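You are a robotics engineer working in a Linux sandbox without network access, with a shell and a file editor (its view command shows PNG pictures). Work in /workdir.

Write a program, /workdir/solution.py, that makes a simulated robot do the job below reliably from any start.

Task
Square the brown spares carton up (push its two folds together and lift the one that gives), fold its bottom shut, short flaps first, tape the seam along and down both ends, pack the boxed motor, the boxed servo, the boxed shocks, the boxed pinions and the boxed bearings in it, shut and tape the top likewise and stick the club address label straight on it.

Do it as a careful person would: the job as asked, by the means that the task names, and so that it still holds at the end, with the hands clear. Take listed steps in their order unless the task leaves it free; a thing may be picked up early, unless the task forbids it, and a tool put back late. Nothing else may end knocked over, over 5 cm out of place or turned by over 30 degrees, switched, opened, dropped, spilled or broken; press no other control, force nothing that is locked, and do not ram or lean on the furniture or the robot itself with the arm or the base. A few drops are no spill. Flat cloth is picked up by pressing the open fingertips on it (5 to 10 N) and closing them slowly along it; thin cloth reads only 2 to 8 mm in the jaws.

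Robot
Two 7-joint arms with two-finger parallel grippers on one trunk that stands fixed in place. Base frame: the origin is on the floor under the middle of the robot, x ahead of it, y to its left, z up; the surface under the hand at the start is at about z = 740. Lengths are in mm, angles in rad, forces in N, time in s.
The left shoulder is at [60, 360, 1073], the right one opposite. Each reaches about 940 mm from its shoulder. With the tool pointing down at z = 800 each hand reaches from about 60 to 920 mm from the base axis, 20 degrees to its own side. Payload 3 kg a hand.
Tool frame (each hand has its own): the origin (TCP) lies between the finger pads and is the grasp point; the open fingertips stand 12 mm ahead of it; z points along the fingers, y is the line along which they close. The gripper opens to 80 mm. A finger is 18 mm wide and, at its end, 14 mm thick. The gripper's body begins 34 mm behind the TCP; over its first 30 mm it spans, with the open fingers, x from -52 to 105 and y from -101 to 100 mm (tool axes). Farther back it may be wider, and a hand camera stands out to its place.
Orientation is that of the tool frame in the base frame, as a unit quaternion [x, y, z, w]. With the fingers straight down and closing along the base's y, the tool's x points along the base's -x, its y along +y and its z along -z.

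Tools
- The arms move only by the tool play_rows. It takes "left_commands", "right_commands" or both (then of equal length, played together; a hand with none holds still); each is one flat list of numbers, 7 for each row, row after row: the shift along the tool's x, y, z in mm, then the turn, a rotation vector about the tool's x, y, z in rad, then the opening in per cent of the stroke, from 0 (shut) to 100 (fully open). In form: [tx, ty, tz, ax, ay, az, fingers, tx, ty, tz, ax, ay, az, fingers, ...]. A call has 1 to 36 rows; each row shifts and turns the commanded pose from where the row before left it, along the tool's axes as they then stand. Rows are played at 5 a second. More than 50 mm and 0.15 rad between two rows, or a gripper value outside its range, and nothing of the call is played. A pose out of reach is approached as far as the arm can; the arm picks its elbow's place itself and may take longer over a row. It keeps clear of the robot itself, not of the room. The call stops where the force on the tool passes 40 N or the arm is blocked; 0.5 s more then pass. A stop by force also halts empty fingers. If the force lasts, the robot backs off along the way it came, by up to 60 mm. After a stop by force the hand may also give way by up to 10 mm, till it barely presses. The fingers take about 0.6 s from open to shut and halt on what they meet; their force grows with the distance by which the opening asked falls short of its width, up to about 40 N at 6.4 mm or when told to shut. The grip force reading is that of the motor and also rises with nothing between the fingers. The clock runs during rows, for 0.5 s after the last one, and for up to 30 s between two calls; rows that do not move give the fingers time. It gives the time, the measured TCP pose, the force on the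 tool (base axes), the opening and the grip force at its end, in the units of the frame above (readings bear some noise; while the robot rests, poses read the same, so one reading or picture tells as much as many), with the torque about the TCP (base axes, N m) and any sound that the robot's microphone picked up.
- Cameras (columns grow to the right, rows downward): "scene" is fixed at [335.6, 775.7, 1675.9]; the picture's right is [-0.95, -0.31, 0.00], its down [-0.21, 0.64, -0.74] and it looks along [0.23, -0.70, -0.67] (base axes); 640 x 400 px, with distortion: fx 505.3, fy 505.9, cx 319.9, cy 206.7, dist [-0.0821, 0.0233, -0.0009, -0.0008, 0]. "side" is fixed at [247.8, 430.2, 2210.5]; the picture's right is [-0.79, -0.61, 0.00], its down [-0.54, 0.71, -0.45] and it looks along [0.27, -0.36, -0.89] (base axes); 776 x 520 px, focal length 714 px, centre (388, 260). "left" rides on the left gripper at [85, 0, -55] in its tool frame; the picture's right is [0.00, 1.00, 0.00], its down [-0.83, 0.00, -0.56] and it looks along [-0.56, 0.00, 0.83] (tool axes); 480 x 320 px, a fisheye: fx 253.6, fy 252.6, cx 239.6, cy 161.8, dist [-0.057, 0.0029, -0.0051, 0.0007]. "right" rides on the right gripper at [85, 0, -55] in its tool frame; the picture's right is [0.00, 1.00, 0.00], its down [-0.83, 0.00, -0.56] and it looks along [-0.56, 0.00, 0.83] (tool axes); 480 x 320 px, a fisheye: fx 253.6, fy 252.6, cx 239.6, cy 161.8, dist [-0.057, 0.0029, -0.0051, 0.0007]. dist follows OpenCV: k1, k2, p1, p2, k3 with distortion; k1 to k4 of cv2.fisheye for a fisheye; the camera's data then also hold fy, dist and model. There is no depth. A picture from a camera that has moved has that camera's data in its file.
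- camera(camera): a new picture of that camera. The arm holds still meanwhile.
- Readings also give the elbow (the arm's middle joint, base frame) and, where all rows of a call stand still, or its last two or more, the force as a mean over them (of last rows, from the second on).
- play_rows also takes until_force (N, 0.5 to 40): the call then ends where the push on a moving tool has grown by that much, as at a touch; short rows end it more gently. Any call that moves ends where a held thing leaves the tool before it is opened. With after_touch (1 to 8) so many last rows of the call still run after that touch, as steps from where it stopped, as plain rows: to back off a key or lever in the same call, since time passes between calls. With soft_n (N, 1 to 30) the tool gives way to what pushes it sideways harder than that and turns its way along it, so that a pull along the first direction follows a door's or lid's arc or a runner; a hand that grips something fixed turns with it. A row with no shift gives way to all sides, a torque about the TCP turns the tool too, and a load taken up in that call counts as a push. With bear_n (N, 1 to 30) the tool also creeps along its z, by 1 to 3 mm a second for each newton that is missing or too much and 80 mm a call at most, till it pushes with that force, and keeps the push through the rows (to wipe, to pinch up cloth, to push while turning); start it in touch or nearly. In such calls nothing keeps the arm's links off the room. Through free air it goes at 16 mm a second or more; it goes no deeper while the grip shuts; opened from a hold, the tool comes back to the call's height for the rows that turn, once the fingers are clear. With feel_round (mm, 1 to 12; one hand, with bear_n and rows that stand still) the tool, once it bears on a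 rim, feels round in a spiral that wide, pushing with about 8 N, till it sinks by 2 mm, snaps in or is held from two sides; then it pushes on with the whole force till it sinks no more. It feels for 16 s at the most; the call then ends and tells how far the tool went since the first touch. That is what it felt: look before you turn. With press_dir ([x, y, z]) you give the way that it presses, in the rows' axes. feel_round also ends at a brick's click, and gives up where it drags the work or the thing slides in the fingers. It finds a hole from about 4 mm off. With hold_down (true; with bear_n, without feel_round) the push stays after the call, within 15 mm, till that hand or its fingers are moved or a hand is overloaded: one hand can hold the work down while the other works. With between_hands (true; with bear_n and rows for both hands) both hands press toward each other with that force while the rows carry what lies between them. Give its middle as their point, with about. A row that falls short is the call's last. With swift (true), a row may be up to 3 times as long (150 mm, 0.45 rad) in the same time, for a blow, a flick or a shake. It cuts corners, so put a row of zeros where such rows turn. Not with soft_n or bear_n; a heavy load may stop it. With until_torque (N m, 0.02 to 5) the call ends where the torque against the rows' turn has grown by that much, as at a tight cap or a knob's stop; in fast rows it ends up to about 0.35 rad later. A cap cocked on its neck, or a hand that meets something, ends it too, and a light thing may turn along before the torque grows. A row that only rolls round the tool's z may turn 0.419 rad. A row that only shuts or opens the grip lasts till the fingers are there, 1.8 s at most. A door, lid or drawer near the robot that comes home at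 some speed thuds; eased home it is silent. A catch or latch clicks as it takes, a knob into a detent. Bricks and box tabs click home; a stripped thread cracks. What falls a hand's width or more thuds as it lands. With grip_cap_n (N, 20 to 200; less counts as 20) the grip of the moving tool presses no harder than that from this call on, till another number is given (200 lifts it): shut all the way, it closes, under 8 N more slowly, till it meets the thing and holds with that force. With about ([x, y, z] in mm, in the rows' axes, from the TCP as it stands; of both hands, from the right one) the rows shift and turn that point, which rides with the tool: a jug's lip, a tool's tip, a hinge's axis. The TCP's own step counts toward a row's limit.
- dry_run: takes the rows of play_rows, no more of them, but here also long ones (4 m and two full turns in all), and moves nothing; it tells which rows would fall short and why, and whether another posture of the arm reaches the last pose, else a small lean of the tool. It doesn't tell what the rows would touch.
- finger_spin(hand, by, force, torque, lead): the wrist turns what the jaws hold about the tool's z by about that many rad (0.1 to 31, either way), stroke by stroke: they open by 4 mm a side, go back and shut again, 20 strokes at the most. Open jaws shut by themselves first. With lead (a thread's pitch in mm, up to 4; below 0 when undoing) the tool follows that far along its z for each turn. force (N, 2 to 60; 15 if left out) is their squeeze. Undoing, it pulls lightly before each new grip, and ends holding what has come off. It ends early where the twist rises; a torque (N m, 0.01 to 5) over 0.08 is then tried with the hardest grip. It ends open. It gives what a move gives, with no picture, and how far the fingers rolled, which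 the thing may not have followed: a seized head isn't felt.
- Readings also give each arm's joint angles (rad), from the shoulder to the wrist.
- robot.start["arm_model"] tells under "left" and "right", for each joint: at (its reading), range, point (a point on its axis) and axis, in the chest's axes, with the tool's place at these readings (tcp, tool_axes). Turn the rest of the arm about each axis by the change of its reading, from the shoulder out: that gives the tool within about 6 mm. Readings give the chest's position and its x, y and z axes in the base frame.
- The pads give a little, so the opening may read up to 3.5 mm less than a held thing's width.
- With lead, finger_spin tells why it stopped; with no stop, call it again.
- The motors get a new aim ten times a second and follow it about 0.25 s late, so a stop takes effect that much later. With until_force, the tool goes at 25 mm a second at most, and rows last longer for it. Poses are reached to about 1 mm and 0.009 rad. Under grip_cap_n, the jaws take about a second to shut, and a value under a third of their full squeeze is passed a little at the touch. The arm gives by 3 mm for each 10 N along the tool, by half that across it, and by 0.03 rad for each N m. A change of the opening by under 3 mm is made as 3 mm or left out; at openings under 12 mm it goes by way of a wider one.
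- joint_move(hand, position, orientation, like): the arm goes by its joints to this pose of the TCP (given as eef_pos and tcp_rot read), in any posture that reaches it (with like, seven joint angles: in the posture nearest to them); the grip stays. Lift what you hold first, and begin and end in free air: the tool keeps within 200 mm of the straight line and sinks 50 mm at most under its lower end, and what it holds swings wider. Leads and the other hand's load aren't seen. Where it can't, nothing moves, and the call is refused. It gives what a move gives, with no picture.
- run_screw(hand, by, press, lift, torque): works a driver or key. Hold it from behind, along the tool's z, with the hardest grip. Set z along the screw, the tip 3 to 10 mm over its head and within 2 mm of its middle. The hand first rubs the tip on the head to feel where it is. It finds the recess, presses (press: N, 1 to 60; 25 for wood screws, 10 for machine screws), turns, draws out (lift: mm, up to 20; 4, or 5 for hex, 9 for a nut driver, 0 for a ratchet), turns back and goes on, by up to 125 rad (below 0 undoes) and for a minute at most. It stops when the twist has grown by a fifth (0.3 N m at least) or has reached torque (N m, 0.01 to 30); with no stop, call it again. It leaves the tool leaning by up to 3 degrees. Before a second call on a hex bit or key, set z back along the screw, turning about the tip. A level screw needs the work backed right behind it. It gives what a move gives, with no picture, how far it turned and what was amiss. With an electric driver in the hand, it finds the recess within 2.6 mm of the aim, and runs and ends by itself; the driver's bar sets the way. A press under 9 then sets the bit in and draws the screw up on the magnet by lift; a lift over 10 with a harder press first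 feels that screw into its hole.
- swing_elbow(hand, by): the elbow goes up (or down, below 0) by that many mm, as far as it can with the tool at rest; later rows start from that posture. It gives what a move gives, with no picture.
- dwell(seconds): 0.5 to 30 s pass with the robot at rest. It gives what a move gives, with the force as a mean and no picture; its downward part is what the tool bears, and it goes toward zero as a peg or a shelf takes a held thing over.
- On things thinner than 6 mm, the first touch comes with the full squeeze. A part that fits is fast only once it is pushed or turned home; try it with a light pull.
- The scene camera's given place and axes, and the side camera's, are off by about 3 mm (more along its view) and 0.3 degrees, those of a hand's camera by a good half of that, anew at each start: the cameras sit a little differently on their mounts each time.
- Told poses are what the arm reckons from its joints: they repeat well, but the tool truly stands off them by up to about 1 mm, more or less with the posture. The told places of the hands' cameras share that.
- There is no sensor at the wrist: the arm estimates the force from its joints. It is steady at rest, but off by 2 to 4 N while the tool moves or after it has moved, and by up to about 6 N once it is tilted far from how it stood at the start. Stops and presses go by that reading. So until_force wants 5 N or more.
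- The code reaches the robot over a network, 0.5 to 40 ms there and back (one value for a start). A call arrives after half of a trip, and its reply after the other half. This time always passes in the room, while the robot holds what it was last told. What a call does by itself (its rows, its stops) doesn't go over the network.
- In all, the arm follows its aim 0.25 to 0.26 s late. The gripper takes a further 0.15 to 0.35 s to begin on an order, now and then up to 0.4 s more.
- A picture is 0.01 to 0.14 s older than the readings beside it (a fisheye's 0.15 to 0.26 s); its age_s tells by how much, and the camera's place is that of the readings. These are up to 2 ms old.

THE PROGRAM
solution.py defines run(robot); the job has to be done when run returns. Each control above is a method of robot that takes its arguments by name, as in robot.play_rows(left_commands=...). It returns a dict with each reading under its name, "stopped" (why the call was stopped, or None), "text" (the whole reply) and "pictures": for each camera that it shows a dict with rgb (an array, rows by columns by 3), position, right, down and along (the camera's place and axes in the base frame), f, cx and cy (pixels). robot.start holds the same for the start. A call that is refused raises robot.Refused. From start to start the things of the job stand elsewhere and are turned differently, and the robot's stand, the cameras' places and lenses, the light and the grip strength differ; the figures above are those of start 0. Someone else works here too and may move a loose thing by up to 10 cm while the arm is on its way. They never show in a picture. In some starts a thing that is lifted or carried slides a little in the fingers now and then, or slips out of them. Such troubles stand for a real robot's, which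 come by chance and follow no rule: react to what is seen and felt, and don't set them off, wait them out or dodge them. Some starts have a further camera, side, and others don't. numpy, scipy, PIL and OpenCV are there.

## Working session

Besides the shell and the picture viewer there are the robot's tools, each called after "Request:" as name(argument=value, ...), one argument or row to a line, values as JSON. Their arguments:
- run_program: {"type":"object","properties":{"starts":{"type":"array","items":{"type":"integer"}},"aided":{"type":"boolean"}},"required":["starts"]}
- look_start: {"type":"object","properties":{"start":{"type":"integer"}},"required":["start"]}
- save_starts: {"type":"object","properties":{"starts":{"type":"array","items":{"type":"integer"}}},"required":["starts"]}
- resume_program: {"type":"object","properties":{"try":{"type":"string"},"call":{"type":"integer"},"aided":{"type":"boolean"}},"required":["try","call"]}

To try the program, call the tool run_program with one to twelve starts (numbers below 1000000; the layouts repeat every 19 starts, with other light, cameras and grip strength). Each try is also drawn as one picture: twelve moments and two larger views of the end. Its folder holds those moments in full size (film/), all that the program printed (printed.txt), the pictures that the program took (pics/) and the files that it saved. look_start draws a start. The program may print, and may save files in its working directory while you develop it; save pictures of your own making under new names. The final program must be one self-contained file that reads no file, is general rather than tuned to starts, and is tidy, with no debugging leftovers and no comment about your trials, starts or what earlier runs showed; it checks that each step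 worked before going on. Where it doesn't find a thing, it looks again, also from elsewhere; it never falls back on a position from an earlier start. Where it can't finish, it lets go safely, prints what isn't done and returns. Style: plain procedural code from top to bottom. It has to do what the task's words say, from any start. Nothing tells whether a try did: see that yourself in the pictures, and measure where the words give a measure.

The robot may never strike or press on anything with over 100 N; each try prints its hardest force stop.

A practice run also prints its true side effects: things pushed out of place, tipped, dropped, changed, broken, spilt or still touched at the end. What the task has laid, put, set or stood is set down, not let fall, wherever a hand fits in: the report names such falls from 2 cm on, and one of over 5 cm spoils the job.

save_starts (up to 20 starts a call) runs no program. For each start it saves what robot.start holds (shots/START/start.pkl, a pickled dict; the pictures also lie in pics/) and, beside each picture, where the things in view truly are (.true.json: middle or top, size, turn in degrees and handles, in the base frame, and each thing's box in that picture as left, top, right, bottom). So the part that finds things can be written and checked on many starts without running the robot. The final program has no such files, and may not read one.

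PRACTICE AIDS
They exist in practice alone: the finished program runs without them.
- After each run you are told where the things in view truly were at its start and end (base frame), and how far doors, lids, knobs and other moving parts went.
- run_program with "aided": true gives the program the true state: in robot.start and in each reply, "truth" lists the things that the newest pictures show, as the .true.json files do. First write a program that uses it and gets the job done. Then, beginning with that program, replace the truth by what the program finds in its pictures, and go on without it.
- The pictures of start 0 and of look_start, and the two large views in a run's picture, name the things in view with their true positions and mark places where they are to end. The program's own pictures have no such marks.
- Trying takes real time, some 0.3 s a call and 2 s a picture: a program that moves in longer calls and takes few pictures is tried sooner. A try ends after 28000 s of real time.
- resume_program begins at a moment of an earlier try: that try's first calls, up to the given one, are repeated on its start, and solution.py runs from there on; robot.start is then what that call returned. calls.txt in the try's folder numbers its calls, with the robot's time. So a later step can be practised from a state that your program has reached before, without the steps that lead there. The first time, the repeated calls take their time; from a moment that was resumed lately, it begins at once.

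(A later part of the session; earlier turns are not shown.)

```bash
cd /workdir && cat plan.py
```

```text
# Looking round, and recovering

def photos(*hands):
    wait(0.5)
    return [develop(S['robot'].camera(camera=hand)['pictures'][hand]) for hand in hands]


def lift_hands(height=1010):
    if min(aim(hand)[0][2] for hand in HANDS) < height:
        move(*[shifted(hand, max(0, height - aim(hand)[0][2]) * Z) for hand in HANDS])


def rest():
    """Both hands up, open and back on their own sides, with the elbows in an easy posture."""
    lift_hands()
    S['grip'].update(left=80, right=80)
    travel(*[(np.array([480, S['work'][1] + SIDE[hand] * 290, 1080]), tool(-Z, heading(SIDE[hand] * 135))) for hand in HANDS])
    for hand in HANDS:
        angles, (p, R) = S['read'][hand + '_joint angles'], aim(hand)
        if max(abs(angles[0]), abs(angles[2])) > 1.3:
            try:
                S['read'] = S['robot'].joint_move(hand=hand, position=p.tolist(), orientation=Rot.from_matrix(R).as_quat().tolist(),
                                                  like=[0, -0.2, 0, 2.3, 0, 0.9, -0.8])
                S['aim'][hand] = pose(hand)
            except S['robot'].Refused:
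                continue


def draw_back():
    """Get the hands clear after a miss, and set down what they still hold."""
    gun, box = has_gun(), S['held'] if S['held'] and holds(*S['held'][:2]) else None
    shut = [hand for hand in HANDS if S['grip'][hand] == 0]
    if shut and not gun and not box:
        jaws(**{hand: 50 for hand in shut})
    move(*[shifted(hand, 10 * Z - 20 * aim(hand)[1][:, 2]) for hand in HANDS], speed=60)
    lift_hands()
    if gun:
        move(left=shifted('left', 150 * Y))
        put_gun(*S['gun'])
    if box:
        put(box[0], *box[2])
    S['held'] = None
    rest()


def attempt(act, *arguments):
    """Tell whether something went through without a miss."""
    try:
        act(*arguments)
        return True
    except Missed:
        draw_back()
        return False


def survey(shift=0):
    """Four pictures that cover the table."""
    lift_hands(1080)
    S['grip'].update(left=80, right=80)
    S['views'] = []
    for shots in ((((600, 230, 1280), (600, 80, TABLE), Y), ((600, -380, 1280), (600, -230, TABLE), -Y)),
                  (((480, 330, 1280), (540, 330, TABLE), -X), ((640, -170, 1230), (640, -70, TABLE), -Y))):
        travel(*[camera_pose(np.add(eye, shift * (X + 0.6 * Z)), target, top) for eye, target, top in shots])
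        S['views'] += photos(*HANDS)
    return S['views']


def find_on_table(name, find, least, *arguments):
    """Find a thing in the pictures of the table, taking new ones from elsewhere where it does not show well."""
    for shift in (-70, -140, None):
        centre, yaw, score = find(S['views'], *arguments)
        if score > least:
            return centre, yaw
        if shift:
            survey(shift)
    raise Failed('the %s is not to be seen' % name)


def find_flat(views):
    fits = [fit_carton([view], states(FLAT), (600, -150), 250, np.arange(-180, 180, 4.0)) for view in views[1::2]]
    return max(fits, key=lambda fit: fit[2])[:3]


def find_carton(candidates, near=None, yaw=None):
    """Look at the carton with both hands' cameras, and keep its pose and which of these states it is in."""
    near, yaw = S['carton'] if near is None else (near, yaw)
    lift_hands()
    S['grip'].update(left=80, right=80)
    for higher, turn in ((0, 12), (50, 45), (-30, 90), (20, 90)):
        eye = np.array([min(near[0], 600), np.clip(near[1], -170, -40), max(1130, near[2] + 330) + higher])
        travel(*[camera_pose(eye + SIDE[hand] * 215 * Y, near - SIDE[hand] * 80 * Y, SIDE[hand] * Y) for hand in HANDS])
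        S['close'] = photos(*HANDS)
        top, turned, score, state = fit_carton(S['close'], candidates, near, 110, yaw + np.arange(-turn, turn + 1, 3.0))
        if score > 0.15:
            sure = norm((top - near)[:2]) < 45 and abs(turned - yaw) < turn
            near, yaw = top, turned
            if sure:
                S['carton'], S['state'] = (top, turned), state
                rest()
                return top, turned
    raise Failed('the carton does not look as it should')


# Carrying the boxes

def inside(points, centre, yaw, half):
    """Which points lie over a turned rectangle."""
    return (abs(((points - centre) @ rot(Z, yaw))[..., :2]) < half).all(-1)


def clashes(p, R, opening, name):
    """How many points of the hand would be in something: a thing of the job, or where no picture shows bare table behind."""
    fingers = block((-12, 12), [s * (opening / 2 + d) for s in (-1, 1) for d in (4, 17)], (13, -10))
    points = p + np.vstack([fingers, block((-27, 27), np.linspace(-106, 106, 11), (-30, -70)), block((68, 109), (-19, 19), (-42,))]) @ R.T
    solids = S['solids'] + [(top, yaw, np.array(BOXES[other][1:3]) / 2 + 2) for other, (top, yaw) in S['boxes'].items() if other != name]
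    known = sum((inside(points, top, yaw, half) & (points[:, 2] < top[2])).sum() for top, yaw, half in solids)
    return 3 * known + (np.max([sample(view, 'wood', points[None])[0] for view in S['views']], axis=0) < 0.5).sum()


def reaches(hand, p, R):
    wrist = (p - 200 * R[:, 2] - [60, SIDE[hand] * 360, 0])[:2]
    camera = np.degrees(np.arctan2(R[1, 0], R[0, 0]) - np.arctan2(wrist[1], wrist[0]))
    return 350 < norm(wrist) < 775 and abs(wrap(camera + SIDE[hand] * 45)) > 35


def grips(name, top, yaw, hands, turns):
    """Ways to take a box by its top edge, the freest first: cost, hand, pose and opening."""
    found = []
    for hand in hands:
        for turn in turns:
            opening = min(80, BOXES[name][1 if turn % 180 else 2] + 18)
            for tilt in (0, 14, -14, 28):
                p, R = top + 3 * Z, tool(-Z * cos(tilt) + heading(yaw + turn) * sin(tilt), heading(yaw + turn))
                if reaches(hand, p, R):
                    far = np.hypot(p[0] - 60, p[1] - SIDE[hand] * 360) / 2000
                    found.append((clashes(p, R, opening, name) + abs(tilt) / 20 + far, hand, (p, R), opening))
    return sorted(found, key=lambda grip: grip[0])


def holds(hand, name):
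    return S['grip'][hand] == 0 and BOXES[name][1] - 6 < width(hand) < BOXES[name][2] + 6


def pick(name, hands, turns):
    """Find a box from close by and lift it. Returns the hand, and the hand's axes in those of the box."""
    top, yaw = S['boxes'][name]
    ways = grips(name, top, yaw, hands, turns) or grips(name, top, yaw, HANDS, turns)
    if not ways:
        raise Failed('the boxed %s is out of reach' % name)
    _, hand, (p, R), opening = ways[0]
    S['grip'][hand] = 80
    travel(**{hand: (p - 235 * R[:, 2], R)})
    go(hand, (p - 165 * R[:, 2], R))
    seen, turned, score = find_box(photos(hand), name, top, 110)
    if score < 0.6:
        rest()
        survey()
        seen, turned = find_on_table('boxed ' + name, find_box, 0.5, name)
    S['boxes'][name] = seen, turned
    if score < 0.6 or norm(seen - top) > 15 or abs(wrap(turned - yaw, 90)) > 15:
        raise Missed('the box has moved')
    if abs(wrap(turned - yaw, 180)) > 45 and BOXES[name][2] - BOXES[name][1] > 5:
        raise Missed('the box lies the other way round')
    turned = yaw + wrap(turned - yaw, 90)
    p, R = seen + 3 * Z, rot(Z, turned - yaw) @ R
    S['grip'][hand] = opening
    go(hand, (p - 40 * R[:, 2], R), speed=150)
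    if go(hand, (p, R), speed=25, until_force=12):
        raise Missed('something is under the fingers')
    jaws(**{hand: 0})
    S['held'] = hand, name, (p, R)
    if not holds(hand, name):
        raise Missed('the box is not in the fingers')
    go(hand, shifted(hand, 20 * Z), speed=50)
    go(hand, (np.array([*p[:2], 985]), R), speed=150)
    return hand, rot(Z, -turned) @ R


def put(hand, p, R):
    """Lower the held box to this pose and let go."""
    travel(**{hand: (np.array([*p[:2], 985]), R)}, speed=170)
    go(hand, (p + 25 * Z, R), speed=120)
    if not holds(*S['held'][:2]):
        raise Missed('the box has slipped out')
    go(hand, (p, R), speed=25, until_force=8)
    S['held'] = None
    jaws(**{hand: min(80, max(20, width(hand)) + 9)})
    go(hand, (np.array([*p[:2], 985]), R), speed=150)


def in_the_way(points, margin):
    return np.any([inside(points, centre, yaw, np.add(half, margin)) for centre, yaw, half in S['zones']], axis=0)


def open_carton(centre, yaw):
    """The room that the carton takes with its flaps spread."""
    return [(centre * [1, 1, 0] + z * Z, yaw, half) for z, half in ((900, (165, 80)), (875, (110, 148)))]


def parking(name, hand, held):
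    """The nearest bare spot out of the way where the box can be set down and later taken up again, and its yaw there."""
    top = S['boxes'][name][0]
    grid = plane(np.array([550, S['work'][1] + 100, TABLE]), 550, 10.0)
    bare = np.max([sample(view, 'wood', grid) for view in S['views']], axis=0) > 0.5
    for other, (centre, yaw) in S['boxes'].items():
        spot = inside(grid, centre, yaw, np.array(BOXES[other][1:3]) / 2 + 8)
        bare = bare | spot if other == name else bare & ~spot
    room = 10 * cv2.distanceTransform(np.uint8(bare), cv2.DIST_L2, 5)
    spots = grid[(room > 48) & ~in_the_way(grid, 45) & (SIDE[hand] * (grid[..., 1] - S['work'][1]) > -100)] * [1, 1, 0] + top * Z
    ways = []
    for spot in spots[np.argsort(norm(spots - top, axis=1))][::3]:
        for yaw in range(0, 360, 45):
            R = rot(Z, yaw) @ held
            later = grips(name, spot, yaw, [hand], (0, 180)) if reaches(hand, spot, R) else []
            if later:
                ways.append((clashes(spot + 3 * Z, R, 80, name) + later[0][0], spot, yaw))
        ways.sort(key=lambda way: way[0])
        if ways and ways[0][0] < 0.65:
            break
    if not ways:
        raise Failed('there is no room to set the boxed %s aside' % name)
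    return ways[0][1:]


def park(name):
    S['solids'] = S['fixtures']
    hand, held = pick(name, ['left'], range(0, 360, 90))
    S['solids'] = S['fixtures'] + open_carton(S['work'], 0)
    spot, yaw = parking(name, hand, held)
    put(hand, spot + 3 * Z, rot(Z, yaw) @ held)
    S['boxes'][name] = spot, yaw
    S['parked'].append(name)
    if hand == 'right':
        rest()


def pack_box(name, across, level):
    top, yaw = S['carton']
    S['solids'] = S['fixtures'] + open_carton(top, yaw)
    hand, held = pick(name, HANDS, (0, 180))
    R = tool(-Z, heading(yaw + SIDE[hand] * 90)) @ tool(-Z, held[:, 0]).T @ held
    p = top + across * heading(yaw + 90)
    p[2] = max(809 + 22 * R[2, 0], level + BOXES[name][3] + 5)
    put(hand, p, R)


# The steps of the job

def lay_out():
    """Find everything, and choose the work place: to the left of the tape gun and in good reach of both hands."""
    survey()
    S['boxes'] = {name: find_on_table('boxed ' + name, find_box, 0.5, name) for name in BOXES}
    S['gun'] = gun, turn = find_on_table('tape gun', find_gun, 0.5)
    S['label'] = label, along = find_on_table('label', find_label, 0.5)
    S['carton'] = centre, yaw = find_on_table('carton', find_flat, 0.1)
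    S['goal'] = goal = np.array([540, gun[1] + 255, FLAT])
    S['work'] = work = np.array([558, np.clip(goal[1] + 70, -170, -70), 0])
    S['fixtures'] = [(label + 26 * heading(along) + 4 * Z, along, (64, 63)), (label + 4 * Z, along, (61, 42)), (gun + 26 * Z, turn, (158, 68))]
    S['zones'] = [(centre + (goal - centre) * share, yaw, (172, 123)) for share in np.linspace(0, 1, 6)]
    S['zones'] += [(goal, yaw + wrap(-90 - yaw) * share, (172, 123)) for share in np.linspace(0, 1, 10)]
    S['zones'] += [(goal + 70 * Y, 0, (115, 240)), (goal + 70 * Y, 0, (30, 290)), (work, 0, (110, 230)), (gun - 40 * X, turn, (160, 60))]
    rest()


def make_room():
    """Set aside the boxes that lie where the carton or the hands will be, or that could not be taken from beside the open carton."""
    for _ in range(20):
        S['solids'] = S['fixtures'] + open_carton(S['work'], 0)
        later = {name: grips(name, *place, HANDS, (0, 180)) for name, place in S['boxes'].items()}
        names = [name for name, (top, _) in S['boxes'].items()
                 if in_the_way(top, 36) or (name not in S['parked'] and not (later[name] and later[name][0][0] < 0.65))]
        if not names:
            return
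        S['solids'] = S['fixtures']
        ways = {name: grips(name, *S['boxes'][name], ['left'], range(0, 360, 90)) for name in names}
        attempt(park, min(names, key=lambda name: ways[name][0][0] if ways[name] else 2))
    raise Failed('the boxes could not be cleared from the work place')


def lay_across():
    """Slide the flat carton until its folds lie to the left and to the right of the work place."""
    goal = S['goal']
    for _ in range(7):
        centre, yaw = find_carton(states(FLAT))
        turn = np.clip(wrap(-90 - yaw), -60, 60)
        if abs(turn) < 4 and norm(goal - centre) < 12:
            return
        if attempt(slide_flat, centre, turn, goal):
            S['carton'] = goal, yaw + turn
    raise Failed('the flat carton does not slide into place')


def square():
    for _ in range(3):
        lay_across()
        centre, yaw = S['carton']
        if attempt(square_up, centre, heading(yaw)):
            S['carton'] = centre - 70 * heading(yaw) + (TUBE - FLAT) * Z, yaw
        find_carton(states(FLAT) + states(TUBE))
        if S['state'][0] == TUBE:
            return
    raise Failed('the carton does not stay square')


def stand_up():
    """Stand the tube on its top flaps, with the seam pointing ahead."""
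    work = S['work']
    for _ in range(7):
        top, yaw = S['carton']
        if S['state'][0] == TUBE:
            if attempt(roll_over, top - 74 * Z, -heading(yaw), 104, work + 861.5 * Z, (-30, 60), (25, 0), (30, 60, 50, 15)):
                S['carton'] = work + ON_FLAPS * Z, yaw
        elif abs(yaw) < 6 and norm((top - work)[:2]) < 35:
            return
        elif attempt(turn_carton, top, -heading(yaw), work + ON_FLAPS * Z):
            S['carton'] = work + ON_FLAPS * Z, 0
        find_carton(states(TUBE) + states(ON_FLAPS, shears=(-8, -4, 0, 4, 8)))
    raise Failed('the carton does not stand bottom up')


def open_wide():
    """Bend the flaps out of the hands' way: the long ones, and for packing the short ones too."""
    for _ in range(6):
        (top, yaw), (rim, long, short, shear) = S['carton'], S['state']
        if long > (-60 if rim == UPRIGHT else -25):
            attempt(spread, top, heading(yaw + 90), 72, 80, *((125, 8) if rim == UPRIGHT else (95, 0.5)))
        elif rim == UPRIGHT and short > -30:
            around(top, 135, -45)
            attempt(spread, top - 4 * Z, -heading(yaw), 102, 60, 85, 8)
            lift_hands()
            around(top, 135, -45)
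        else:
            return
        find_carton(states(rim, (-74, -46, 0), (-49, -22, 0)) if rim == UPRIGHT else states(rim, (-46, -32, 0), (0,), (-8, -4, 0, 4, 8)))
    raise Failed('the flaps do not stay open')


def fold():
    """Fold the short flaps, and once they stay down, the long ones."""
    for _ in range(6):
        (top, yaw), (rim, long, short, shear) = S['carton'], S['state']
        if long > 20:
            return
        if short < 76:
            attempt(fold_short, top, heading(yaw))
            find_carton(states(rim, (-74, -46, -32), (88, 76, 64, 48, 0, -49)))
        else:
            attempt(fold_long, top, heading(yaw + 90), rim == UPRIGHT)
            find_carton(states(rim, (-74, -46, -20, 0, *range(24, 65, 4)), (88,)))
    raise Failed('the flaps do not stay folded')


def use_gun():
    centre, turn = S['gun']
    for offset in ([-40, -18, 230], [-90, 40, 300]):
        travel(right=(centre + offset, DOWN))
        seen, turned, score = find_gun(photos('right'), centre, 130)
        if score > 0.5:
            break
    else:
        raise Failed('the tape gun is not to be seen')
    take_gun(seen, turned)
    S['gun'] = seen, turned
    tape(S['carton'][0], heading(S['carton'][1]))
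    put_gun(*S['gun'])


def seal():
    for _ in range(4):
        whole = attempt(use_gun)
        find_carton(states(S['state'][0], (TAPED, SHUT, *range(24, 65, 4)), (88,)))
        if whole and S['state'][1] == TAPED:
            return
    raise Failed('the tape does not hold')


def turn_over():
    work = S['work']
    for _ in range(3):
        top, yaw = S['carton']
        if attempt(roll_over, top - 67 * Z, heading(yaw + 90), 74, work + 809.5 * Z, (-180, 0), (-18, 0, 25), (35, 85, 85, 25)):
            S['carton'] = work + UPRIGHT * Z, yaw
        find_carton(states(ON_FLAPS, (TAPED,)) + states(UPRIGHT))
        if S['state'][0] == UPRIGHT:
            return
    raise Failed('the carton does not stand top up')


def pack():
    """Two piles in the middle of the carton, clear of where the short flaps swing in."""
    for name, across, level in (('motor', -38, 744), ('servo', 16, 744), ('shocks', 16, 770), ('pinions', -38, 786), ('bearings', 16, 794)):
        for _ in range(8):
            done = attempt(pack_box, name, across, level)
            find_carton(states(UPRIGHT, (-74, -60), (-49, -35)))
            if done:
                del S['boxes'][name]
                break
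        else:
            raise Failed('the boxed %s is not packed' % name)


def fetch_label():
    middle, yaw = S['label']
    for back in (130, 200):
        travel(left=camera_pose(middle + [-back, 0, 200], middle + 26 * X, -X))
        seen, turned, score = find_label(photos('left'), middle, 100)
        if score > 0.45:
            break
    else:
        raise Failed('the label is not on its feeder')
    S['label'] = seen, turned
    peel_label(seen, heading(turned))
    if share(photos('left')[0], 'paper', seen, turned, 90, 56) > 0.6:
        raise Missed('the label is still on its feeder')


def label():
    if not any(attempt(fetch_label) for _ in range(3)):
        raise Failed('the label does not come off its feeder')
    stick_label(*S['carton'])
    top, yaw = find_carton(states(UPRIGHT, (TAPED,)))
    if max(share(view, 'paper', top + LABEL_ASIDE * heading(yaw + 90), yaw, 100, 64) for view in S['close']) < 0.7:
        raise Failed('the label is not to be seen on the carton')


STEPS = [('find the things', lay_out), ('make room', make_room), ('square the carton up', square), ('stand it bottom up', stand_up),
         ('open the bottom flaps', open_wide), ('fold the bottom', fold), ('tape the bottom', seal), ('turn the carton over', turn_over),
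         ('open the top flaps', open_wide), ('pack the boxes', pack), ('fold the top', fold), ('tape the top', seal), ('stick the label on', label)]


def run(robot):
    begin(robot)
    S.update(work=np.array([558, -100, 0]), held=None, parked=[])
    for k, (_, step) in enumerate(STEPS):
        try:
            step()
        except (Failed, Missed, robot.Refused) as trouble:
            print('Stopped: %s. Not done: %s.' % (trouble, ', '.join(name for name, _ in STEPS[k:])))
            for _ in range(3):
                try:
                    return draw_back()
                except (Missed, robot.Refused):
                    continue
            return
```

```bash
cd /workdir && cat dev.py mk.sh lg.sh pv.py tv.py t4.py
```

```text
import pickle, sys, os, json, time
RESUME = None
OVERRIDE = False
STOP = 99
PATCH = {}
def log(*a):
    with open('log.txt', 'a') as f: f.write(' '.join(str(x) for x in a) + '\n')
T = {}
def brief(r):
    out = []
    for t in r.get('truth', []):
        T[t['name']] = t; n = t['name']
        if n.startswith('brown spares carton'):
            n = n[20:]
            if 'now' in t: out.append(''.join(w[0] for w in n.replace('back', 'K').split()) + '=%d' % round(t['now']))
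            elif not n: out.append('C%s y%d t%d' % ([int(x) for x in t['centre']], t['yaw'], t['tilt']))
    return ' '.join(o for o in sorted(out) if not o.endswith('f=0') and not o.startswith(('Kw', 'lw'))).replace(', ', ',')
class Counting:
    def __init__(s, robot): s.r, s.n, s.start, s.Refused = robot, 0, robot.start, robot.Refused; brief(robot.start)
    def __getattr__(s, k):
        def f(**a):
            s.n += 1; r = getattr(s.r, k)(**a); b = brief(r)
            fr = sys._getframe(1)
            while fr.f_code.co_name in ('play', 'move', 'go', 'travel', 'both', 'jaws', 'wait', '<listcomp>', 'photos'): fr = fr.f_back
            if k == 'camera':
                pickle.dump(({a: b for a, b in r['pictures'][a['camera']].items()}, dict(T)), open('pic%04d_%s.pkl' % (s.n, a['camera']), 'wb'))
            else:
                odd = [l[:130] for l in r['text'].split('\n') if l and not l.startswith(('clock', 'left_', 'right_', 'chest', 'left joints', 'right joints', 'stops so far'))]
                if k == 'dwell': odd = [l for l in odd if l.startswith('heard')]
                I = lambda v: ','.join('%d' % round(x) for x in v)
                log(' %d %s:%d L%s w%.1f R%s w%.1f %s %s' % (s.n, fr.f_code.co_name, fr.f_lineno - fr.f_code.co_firstlineno, I(r['left_wrist_force']), r['left_gripper_width'],
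                    I(r['right_wrist_force']), r['right_gripper_width'], b, ('!! ' if any(not l.startswith('heard') for l in odd) else '') + '|'.join(odd)))
            return r
        return f
def true_carton():
    c = T.get('brown spares carton')
    if not c: return None
    p, yaw = np.array(c['centre'], float), c['yaw']
    w = T.get('brown spares carton right wall', {}).get('now', 90)
    if p[2] < 760: return p * [1, 1, 0] + 70 * cos(w) * heading(yaw) + (FLAT if w < 30 else TUBE) * Z, yaw
    return p * [1, 1, 0] + 72 * (1 if cos(yaw) + 0.5 * -sin(yaw) > 0 else -1) * heading(yaw + 90) + 70 * cos(w) * heading(yaw) + (ON_FLAPS if p[2] > 830 else UPRIGHT) * Z, yaw
_fit_carton, _find_box, _find_gun, _find_label, _attempt = fit_carton, find_box, find_gun, find_label, attempt
def fit_carton(views, candidates, near, span, yaws):
    t0 = time.time(); top, yaw, score, state = _fit_carton(views, candidates, near, span, yaws); t = true_carton()
    pickle.dump((candidates, near, span, yaws, t), open('fit%04d.pkl' % S['robot'].n, 'wb'))
    log('* carton', np.round(top), round(yaw, 1), round(score, 2), state, 'err', t and (np.round(top - t[0]), round(wrap(yaw - t[1], 180), 1)), '%.1fs' % (time.time() - t0))
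    if OVERRIDE and t and span < 200 and (np.linalg.norm(top - t[0]) > 12 or score <= 0.15 or abs(wrap(yaw - t[1], 180)) > 4):
        side = 'bottom' if t[0][2] == ON_FLAPS else 'top'
        now = lambda *ws: np.mean([T.get('brown spares carton %s %s flap' % (w, side), {'now': 0})['now'] for w in ws])
        state = min(candidates, key=lambda c: abs(c[0] - t[0][2]) * 9 + abs(c[1] - now('front', 'back')) + abs(c[2] - now('left', 'right')))
        log('* OVERRIDE', state)
        return t[0], np.mean(yaws) + wrap(t[1] - np.mean(yaws), 180), 0.5, state
    return top, yaw, score, state
def logged(f, name):
    def g(views, *a):
        r = f(views, *a); n = name or 'boxed ' + a[0]; t = T.get(n)
        log('*', n, None if r[0] is None else np.round(r[0][:2]), round(r[1]), round(r[2], 2), 'err', t and r[0] is not None and (np.round(r[0] - t['centre'])[:2], round(wrap(r[1] - t['yaw'], 90))))
        return r
    return g
find_box, find_gun, find_label = logged(_find_box, None), logged(_find_gun, 'red tape gun'), logged(_find_label, 'club address label')
def attempt(act, *arguments):
    def f(*a):
        try: act(*a)
        except Missed as e: log('* MISSED', act.__name__, str(e)[:100]); raise
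    return _attempt(f, *arguments)
_take_gun = take_gun
def take_gun(*a):
    _take_gun(*a); photos('right')
def staged(k, name, step):
    def f():
        if RESUME and k < RESUME[1] or k >= STOP: return
        if RESUME and k == RESUME[1]:
            D = pickle.load(open('/workdir/runs/%s/state%d.pkl' % RESUME, 'rb')); S['robot'].n = D.pop('n')
            for key in ('views', 'close'):
                if key in D: D[key] = [develop(v) for v in D[key]]
            T.update(D.pop('T')); S.update(D); S.update(PATCH)
        D = {a: b for a, b in S.items() if a not in ('robot', 'read')}; D['n'] = S['robot'].n; D['T'] = T
        for key in ('views', 'close'):
            if key in D: D[key] = [{a: b for a, b in v.items() if a == 'rgb' or np.ndim(b) < 2} for v in D[key]]
        pickle.dump(D, open('state%d.pkl' % k, 'wb')); log('== %d %s call %d  %s' % (k, name, S['robot'].n, time.strftime('%H:%M:%S')))
        try: step()
        except Exception as e: log('* FAILED', repr(e)[:150]); raise
    return f
STEPS = [(name, staged(k, name, step)) for k, (name, step) in enumerate(STEPS)]
_run = run
def run(robot): _run(Counting(robot))
#!/bin/bash
# ./mk.sh [run_folder stage] ; env EXTRA = python line appended
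cd /workdir; cat base.py see.py steps.py plan.py dev.py > solution.py
if [ -n "$1" ]; then echo "RESUME = ('$1', $2)" >> solution.py; grep "^== $2 " runs/$1/log.txt; fi
echo "$EXTRA" >> solution.py
python3 -m py_compile solution.py
#!/bin/bash
# ./lg.sh run [from_stage] : condensed log (vision lines shortened, stops shown)
awk "/^== ${2:-0} /,0" runs/$1/log.txt | grep -E '^[=*]|!!' | sed -E 's/array|np.float64//g; s/[][()]//g; s/ +/ /g; s/\. / /g; s/\.,/,/g; s/ [0-9.]+s$//; s/boxed //' | cut -c1-${W:-150}
import pickle,glob,sys,numpy as np
from PIL import Image
# pv.py run n1 n2 ... : montage of pictures by call number
run=sys.argv[1]; f=[glob.glob('runs/%s/pic%04d_*.pkl'%(run,int(n)))[0] if ':' not in n else glob.glob('runs/%s/pic%04d_*.pkl'%(n.split(':')[0],int(n.split(':')[1])))[0] for n in sys.argv[2:]]
cols=min(3,len(f)) if len(f)!=4 else 2
W=Image.new('RGB',(480*cols,320*((len(f)+cols-1)//cols)))
for i,x in enumerate(f): W.paste(Image.fromarray(pickle.load(open(x,'rb'))[0]['rgb']),(480*(i%cols),320*(i//cols)))
W.save('v/a.png')
import glob,time,json
from vis import load,save,ortho
from things import things
exec(open('base.py').read()); exec(open('see.py').read()); exec(open('steps.py').read()); exec(open('plan.py').read())
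def views(n): return [develop(load(x)) for x in sorted(glob.glob(f'runs/062_start{n}/pics/*.png')) if '000_' not in x]
CT={1:(635,-105,-107),5:(615.5,-86,-156),9:(613,-239,-145),18:(616,-66,-163),15:(501,-38,163)}
def carton(n):
    d=things(n%19); t=CT.get(n%19) or (*d['brown spares carton']['centre'][:2],d['brown spares carton']['yaw'])
    return np.array([*t[:2],750])+70*heading(t[2]),t[2]
N=[19,20,22,23,24,28,30,32,34,37]
exec(open('bench.py').read())

C=sorted([c for c in pickle.load(open('cases.pkl','rb')) if c[0] in sys.argv[2:]],key=lambda c:c[:2])
for run,n,c,near,span,yaws,t in C:
    P=[pk(run,k) for k in (n-1,n)]; V=[develop(p[0]) for p in P]; T=P[1][1]; t0=time.time()
    if len(c)==4 and c[0][1]==-74 and n%3: continue
    top,yaw,score,state=fit_carton(V,c[::2] if len(c)>8 else c,near,span,yaws)
    side='bottom' if t[0][2]==912 else 'top'; now=lambda w: round(T.get('brown spares carton '+w,{'now':999})['now'])
    print(run[-2:],n,np.int32(np.round(top-t[0])),round(wrap(yaw-t[1],180),1),round(score,2),state,'|',*[now('%s %s flap'%(w,side)) for w in ('front','back','left','right')],90-now('right wall'),'%.1fs'%(time.time()-t0))
```

```bash
cd /workdir && ./lg.sh 070_start38 3 | head -50; awk '/^== 5 /,0' runs/070_start38/log.txt | head -30 | cut -c1-220; sed -n 170,185p runs/070_start38/calls.txt | cut -c1-260
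```

```text
== 3 stand it bottom up call 116 02:28:34
* carton 493 -34 888 -89.0 0.19 888, 0, 0, 0 err -65, 39, -24, 1.0
* carton 562 -71 912 -93.0 0.23 912, 0, 0, -4 err 4, 1, 0, -3.0
* carton 559 -73 912 -90.7 0.27 912, 0, 0, 0 err 1, 0, 0, -0.7
* carton 522 -71 912 -0.3 0.26 912, 0, 0, 0 err -23, 1, 0, -0.3
* carton 581 -70 912 -0.7 0.29 912, 0, 0, 8 err -0, 0, 0, -0.7
== 4 open the bottom flaps call 161 02:29:38
* carton 580 -89 912 -0.0 0.27 912, -46, 0, 4 err 3, 1, 0, 0.0
== 5 fold the bottom call 172 02:29:52
 176 fold_short:10 L2,1,-1 w59.8 R0,-2,0 w59.8 C569,-162,861 y0 t90 Kbf=-48 fbf=-48 rw=84 !! left hand out of reach, approached as far as the arm can:
* MISSED fold_short out of reach
* carton 577 -89 912 0.0 0.21 912, -32, 88, 0 err 0, 1, 0, 0.0
 188 fold_long:13 L3,6,10 w79.4 R0,-8,3 w80.1 C574,-142,862 y0 t90 Kbf=60 Ktf=1 fbf=20 lbf=-1 rbf=-9 rw=81 !! stopped in row 10 left hand: the force o
* MISSED fold_long stopped in row 10 left hand: the force on the tool passed its limit at 56 N the readings are from
* carton 614 -10 912 -3.0 0.1 912, 44, 88, 0 err 28, 69, 0, 1.0
* carton 568 -33 912 -2.0 0.12 912, -46, 88, 0 err -18, 45, 0, 2.0
* carton 467 -59 912 -89.7 0.16 912, 32, 88, 0 err -119, 20, 0, -85.7
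* carton 359 23 912 -90.3 0.17 912, 28, 88, 0 err -227, 102, 0, -86.3
* FAILED Failed'the carton does not look as it should'
== 5 fold the bottom call 172  02:29:52
 173 around:2 L1,2,1 w59.8 R0,-2,0 w59.8 C[569,-162,861] y0 t90 Kbf=-48 fbf=-48 rw=84 
 174 fold_short:8 L1,1,-2 w59.8 R-1,-2,0 w59.8 C[569,-162,861] y0 t90 Kbf=-48 fbf=-48 rw=84 
 175 fold_short:9 L0,1,0 w59.8 R0,-3,0 w59.8 C[569,-162,861] y0 t90 fbf=-48 rw=84 
 176 fold_short:10 L2,1,-1 w59.8 R0,-2,0 w59.8 C[569,-162,861] y0 t90 Kbf=-48 fbf=-48 rw=84 !! left hand out of reach, approached as far as the arm can: row 7 (row 7: the arm would meet the other arm; short by 4.0 mm and
* MISSED fold_short out of reach
 177 draw_back:6 L0,1,1 w59.8 R0,-2,1 w59.8 C[569,-162,861] y0 t90 Kbf=-48 fbf=-48 rw=84 
 178 lift_hands:2 L2,2,0 w59.8 R1,-2,0 w59.8 C[569,-162,861] y0 t90 Kbf=-48 fbf=-48 rw=84 
 179 rest:4 L0,0,0 w80.1 R-1,-3,0 w80.1 C[569,-162,861] y0 t90 Kbf=-48 fbf=-48 
 180 find_carton:7 L1,0,2 w80.1 R0,-4,0 w80.1 C[569,-162,861] y0 t90 Kbf=-48 fbf=-48 rw=84 
 181 find_carton:8 L1,0,2 w80.1 R0,-3,1 w80.1 C[569,-162,861] y0 t90 Kbf=-48 fbf=-48 rw=84 
* carton [577. -89. 912.] 0.0 0.21 (912, -32, 88, 0) err (array([0., 1., 0.]), np.float64(0.0)) 2.2s
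 184 rest:4 L2,0,0 w80.1 R0,-2,-1 w80.1 C[569,-162,861] y0 t90 Kbf=-48 fbf=-48 
 185 fold_long:6 L2,2,1 w80.1 R-1,-5,0 w80.1 C[569,-162,861] y0 t90 Kbf=-48 fbf=-48 rw=84 
 186 fold_long:11 L1,1,0 w80.1 R0,-3,1 w80.1 C[569,-162,861] y0 t90 Kbf=-48 fbf=-48 rw=84 
 187 fold_long:12 L2,4,0 w80.1 R0,-9,4 w79.8 C[568,-142,861] y0 t90 Kbf=-5 Ktf=1 fbf=-37 rw=81 
 188 fold_long:13 L3,6,10 w79.4 R0,-8,3 w80.1 C[574,-142,862] y0 t90 Kbf=60 Ktf=1 fbf=20 lbf=-1 rbf=-9 rw=81 !! stopped in row 10 (left hand): the force on the tool passed its limit at 56 N (the readings are from after t
* MISSED fold_long stopped in row 10 (left hand): the force on the tool passed its limit at 56 N (the readings are from
 189 draw_back:6 L3,3,1 w80.1 R0,-5,-1 w80.1 C[573,-151,861] y-4 t90 Kbf=31 Ktf=1 fbf=12 lbf=-1 rbf=-2 rw=83 
 190 lift_hands:2 L4,1,-1 w80.1 R1,-5,0 w79.8 C[573,-150,861] y-4 t90 Kbf=14 Ktf=1 fbf=5 lbf=-1 rbf=-2 rw=83 
 191 rest:4 L2,1,0 w80.1 R0,-1,0 w80.1 C[573,-150,861] y-4 t90 Kbf=14 fbf=4 lbf=-1 rbf=-2 
 192 find_carton:7 L1,3,0 w80.1 R-1,-3,0 w80.1 C[573,-150,861] y-4 t90 Kbf=14 Ktf=1 fbf=4 lbf=-1 rbf=-2 rw=83 
 193 find_carton:8 L1,3,0 w80.1 R-1,-3,0 w80.1 C[573,-150,861] y-4 t90 Kbf=14 Ktf=1 fbf=4 lbf=-1 rbf=-2 rw=83 
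* carton [614. -10. 912.] -3.0 0.1 (912, 44, 88, 0) err (array([28., 69.,  0.]), np.float64(1.0)) 1.8s
 196 find_carton:7 L2,1,1 w80.1 R0,-2,0 w80.1 C[573,-150,861] y-4 t90 Kbf=14 fbf=4 lbf=-1 rbf=-2 rw=83 
 197 find_carton:8 L1,1,1 w80.1 R0,-2,0 w80.1 C[573,-150,861] y-4 t90 Kbf=14 fbf=4 lbf=-1 rbf=-2 rw=83 
* carton [568. -33. 912.] -2.0 0.12 (912, -46, 88, 0) err (array([-18.,  45.,   0.]), np.float64(2.0)) 4.1s
 200 find_carton:7 L1,1,0 w80.1 R0,-4,-1 w80.1 C[573,-150,861] y-4 t90 Kbf=14 Ktf=1 fbf=4 lbf=-1 rbf=-2 rw=83 
 201 find_carton:8 L1,1,0 w80.1 R0,-4,-1 w80.1 C[573,-150,861] y-4 t90 Kbf=14 Ktf=1 fbf=4 lbf=-1 rbf=-2 rw=83 
* carton [467. -59. 912.] -89.7 0.16 (912, 32, 88, 0) err (array([-119.,   20.,    0.]), np.float64(-85.7)) 7.0s
170 317.3 s camera
171 317.3 s camera
172 320.9 s play_rows
173 323.8 s play_rows
174 325.7 s play_rows
175 327.2 s play_rows
176 329.7 s play_rows
177 330.8 s play_rows
178 331.7 s play_rows
179 336.0 s play_rows
180 337.9 s play_rows
181 338.9 s dwell
182 338.9 s camera
183 339.0 s camera
184 342.9 s play_rows
185 344.7 s play_rows
```

```bash
cd /workdir && ./lg.sh 070_start39 | cut -c1-130 | head -90; ls runs/070_start39 | head -20; cat ik.py | head -60
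```

```text
== 0 find the things call 0 02:25:32
* motor 546 87 176 0.88 err 4, -0, -2
* servo 446 -67 20 0.85 err -1, 4, 1
* shocks 621 129 172 0.88 err -3, -3, 1
* pinions 630 50 94 0.75 err 4, -2, 1
* bearings 707 95 60 0.77 err 4, -0, -8
* red tape gun 677 -451 11 0.72 err None
* club address label 816 111 21 0.78 err -5, 5, 0
* carton 618 -170 750 -107.1 0.22 750, 0, 0, 0 err 4, 2, 0, -0.1
* carton 617 -175 750 -107.1 0.27 750, 0, 0, 0 err 3, -3, 0, -0.1
== 1 make room call 10 02:26:03
* motor 542 85 -2 0.93 err -0, -2, 0
* servo 448 -69 19 0.92 err 1, 2, 0
 36 put:6 L0,1,0 w55.2 R0,0,-1 w80.0 C635,-105,742 y-107 t0 !! stopped in row 5 left hand: the force on the tool changed by as muc
* pinions 625 53 2 0.87 err -1, 1, 0
 50 put:6 L-2,-3,4 w39.2 R0,-1,-2 w80.0 C635,-105,742 y-107 t0 !! stopped in row 5 left hand: the force on the tool changed by as 
* shocks 622 131 172 0.93 err -2, -1, 1
* bearings 707 96 68 0.74 err 4, 1, 0
 78 put:6 L0,-1,-1 w31.2 R0,-1,-1 w80.0 C635,-105,742 y-107 t0 !! stopped in row 5 left hand: the force on the tool changed by as 
== 2 square the carton up call 80 02:27:39
* carton 617 -171 750 -107.8 0.2 750, 0, 0, 0 err 2, 1, 0, -0.8
* carton 540 -196 750 -89.7 0.21 750, 0, 0, 0 err 2, 1, 0, 0.3
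* carton 540 -135 888 -89.7 0.18 888, 0, 0, 0 err 3, -3, 0, 0.3
== 3 stand it bottom up call 115 02:28:38
* carton 559 -126 912 -89.3 0.21 912, 0, 0, 0 err 1, -1, 0, -0.3
* carton 497 -124 912 3.0 0.24 912, 0, 0, 4 err -51, -0, 0, 3.0
* carton 543 -124 912 -1.7 0.26 912, 0, 0, 0 err -4, -0, 0, -1.7
* carton 500 -125 912 0.3 0.26 912, 0, 0, 0 err -47, -1, 0, 0.3
* carton 603 -124 912 1.3 0.19 912, 0, 0, 8 err -1, -2, 0, 1.3
* carton 560 -121 912 0.0 0.23 912, 0, 0, 8 err -2, 1, 0, 0.0
== 4 open the bottom flaps call 171 02:29:57
* carton 561 -126 912 -0.3 0.23 912, -46, 0, 4 err 1, 1, 0, 0.7
== 5 fold the bottom call 182 02:30:11
* carton 563 -124 912 -0.0 0.28 912, -46, 88, 0 err 1, 2, 0, 0.0
* carton 563 -117 912 -0.0 0.22 912, 48, 88, 0 err -1, 1, 0, 0.0
== 6 tape the bottom call 208 02:31:01
* red tape gun 675 -450 11 0.73 err 1, -2, 1
* carton 565 -114 912 0.9 0.24 912, 90, 88, 0 err -1, 1, 0, 0.9
== 7 turn the carton over call 263 02:32:49
* carton 559 -127 843 0.9 0.3 843, 0, 0, 0 err 1, -1, 0, -0.1
== 8 open the top flaps call 277 02:33:14
* carton 558 -125 843 0.6 0.31 843, -74, 0, 0 err 2, -0, 0, -0.4
* carton 560 -124 843 -0.4 0.29 843, -74, -49, 0 err 3, 0, 0, 0.6
== 9 pack the boxes call 303 02:33:54
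* motor 462 166 0 0.94 err 2, 2, 0
* carton 560 -124 843 -0.4 0.28 843, -74, -49, 0 err 3, 0, 0, 0.6
* servo 382 32 135 0.92 err -1, -0, 0
* carton 560 -124 843 -0.4 0.28 843, -74, -49, 0 err 3, 0, 0, 0.6
* shocks 381 145 0 0.94 err 3, 2, 0
* carton 560 -124 843 -0.4 0.27 843, -74, -49, 0 err 2, 0, 0, 0.6
* pinions 462 253 89 0.7 err -2, -2, -1
* carton 561 -124 843 -0.4 0.27 843, -74, -49, 0 err 4, 0, 0, 0.6
* bearings 430 346 136 0.82 err -1, 0, 1
* carton 557 -124 843 -0.8 0.27 843, -74, -35, 0 err -1, 0, 0, 0.2
== 10 fold the top call 403 02:35:45
* carton 560 -125 843 -1.1 0.32 843, -74, 88, 0 err 2, -0, 0, -0.1
* carton 558 -124 843 -0.8 0.22 843, 36, 88, 0 err 2, 0, 0, 0.2
== 11 tape the top call 430 02:36:39
* red tape gun 679 -451 11 0.74 err 1, -2, 1
* carton 560 -124 843 -1.8 0.25 843, 90, 88, 0 err 2, 1, 0, 0.2
== 12 stick the label on call 484 02:38:35
* club address label 820 104 21 0.71 err -1, -2, 0
* carton 557 -125 843 -1.3 0.26 843, 90, 0, 0 err 0, 0, 0, -0.3
calls.txt
film
film.png
fit0009.pkl
fit0085.pkl
fit0096.pkl
fit0114.pkl
fit0128.pkl
fit0139.pkl
fit0143.pkl
fit0147.pkl
fit0158.pkl
fit0169.pkl
fit0181.pkl
fit0195.pkl
fit0207.pkl
fit0262.pkl
fit0276.pkl
fit0288.pkl
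fit0302.pkl
import numpy as np
from scipy.spatial.transform import Rotation as Rot
P0=np.array([[0,0,0],[0,0,0],[0,0,316],[82.5,0,316],[0,0,700],[0,0,700],[-88,0,807.]]);T0=np.array([-88,0,907.])
LO=np.array([-2.86234,-1.72788,-2.86234,0.10472,-2.86234,-0.57596,-3.64774]);HI=np.array([2.86234,1.72788,2.86234,3.03687,2.86234,3.12414,2.07694])
def axes(h):
    s=-1. if h=='left' else 1.
    return np.array([[0,0,s],[0,1,0],[0,0,s],[0,1,0],[0,0,s],[0,1,0],[0,0,s]],float)
def sh(h): return np.array([60,360. if h=='left' else -360.,1073])
def _r(a,t):
    c,s=np.cos(t),np.sin(t)
    if a[1]: return np.array([[c,0,s],[0,1,0],[-s,0,c]])
    s*=a[2]; return np.array([[c,-s,0],[s,c,0],[0,0,1]])
def fk(h,q):
    A=axes(h);R=np.eye(3);t=sh(h).copy();P=[];W=[]
    for i in range(7):
        P.append(R@P0[i]+t);W.append(R@A[i]);R=R@_r(A[i],q[i]);t=P[-1]-R@P0[i]
    return R@T0+t,R,np.array(P),np.array(W)
def ik(h,p,R,q,it=60,null=0.0):
    q=np.array(q,float)
    for k in range(it):
        t,Q,P,W=fk(h,q)
        e=np.r_[(p-t)/300,Rot.from_matrix(R@Q.T).as_rotvec()]
        J=np.vstack([np.cross(W,t-P).T/300,W.T])
        m=np.minimum(q-LO,HI-q); w=np.clip(m/0.3,0.02,1)
        Jw=J*w; Ji=(Jw.T)@np.linalg.inv(Jw@J.T+1e-4*np.eye(6))
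        d=Ji@e
        if null and k<it-10:
            g=np.where(q-LO<0.7,0.7-(q-LO),0)-np.where(HI-q<0.7,0.7-(HI-q),0)
            Jp=np.linalg.pinv(J); d+=null*(g-Jp@J@g)
        n=np.abs(d).max()
        if n>0.3:d*=0.3/n
        q=np.clip(q+d,LO,HI)
        if n<1e-4:break
    t,Q,P,W=fk(h,q)
    return q,np.linalg.norm(p-t),np.linalg.norm(Rot.from_matrix(R@Q.T).as_rotvec())
def margin(q): return np.minimum(q-LO,HI-q).min()
def sols(h,p,R,n=20,seed=0):
    rg=np.random.default_rng(seed);out=[]
    for i in range(n):
        q=np.array([0,0.3,0,1.8,0,1.,-0.8])+rg.normal(size=7)*[0.6,0.4,0.6,0.4,1.3,0.7,1.5]
        q,e,a=ik(h,p,R,np.clip(q,LO+.1,HI-.1),null=0.3)
        if e<1 and a<0.01: out.append(q)
    return sorted(out,key=lambda q:-margin(q))
if __name__=='__main__':
    print(fk('right',[0.243,0.476,0.033,1.62,-0.164,0.709,0.379])[0],fk('left',[-0.74,-0.321,0.009,2.557,0.003,0.906,-0.733])[0])
```

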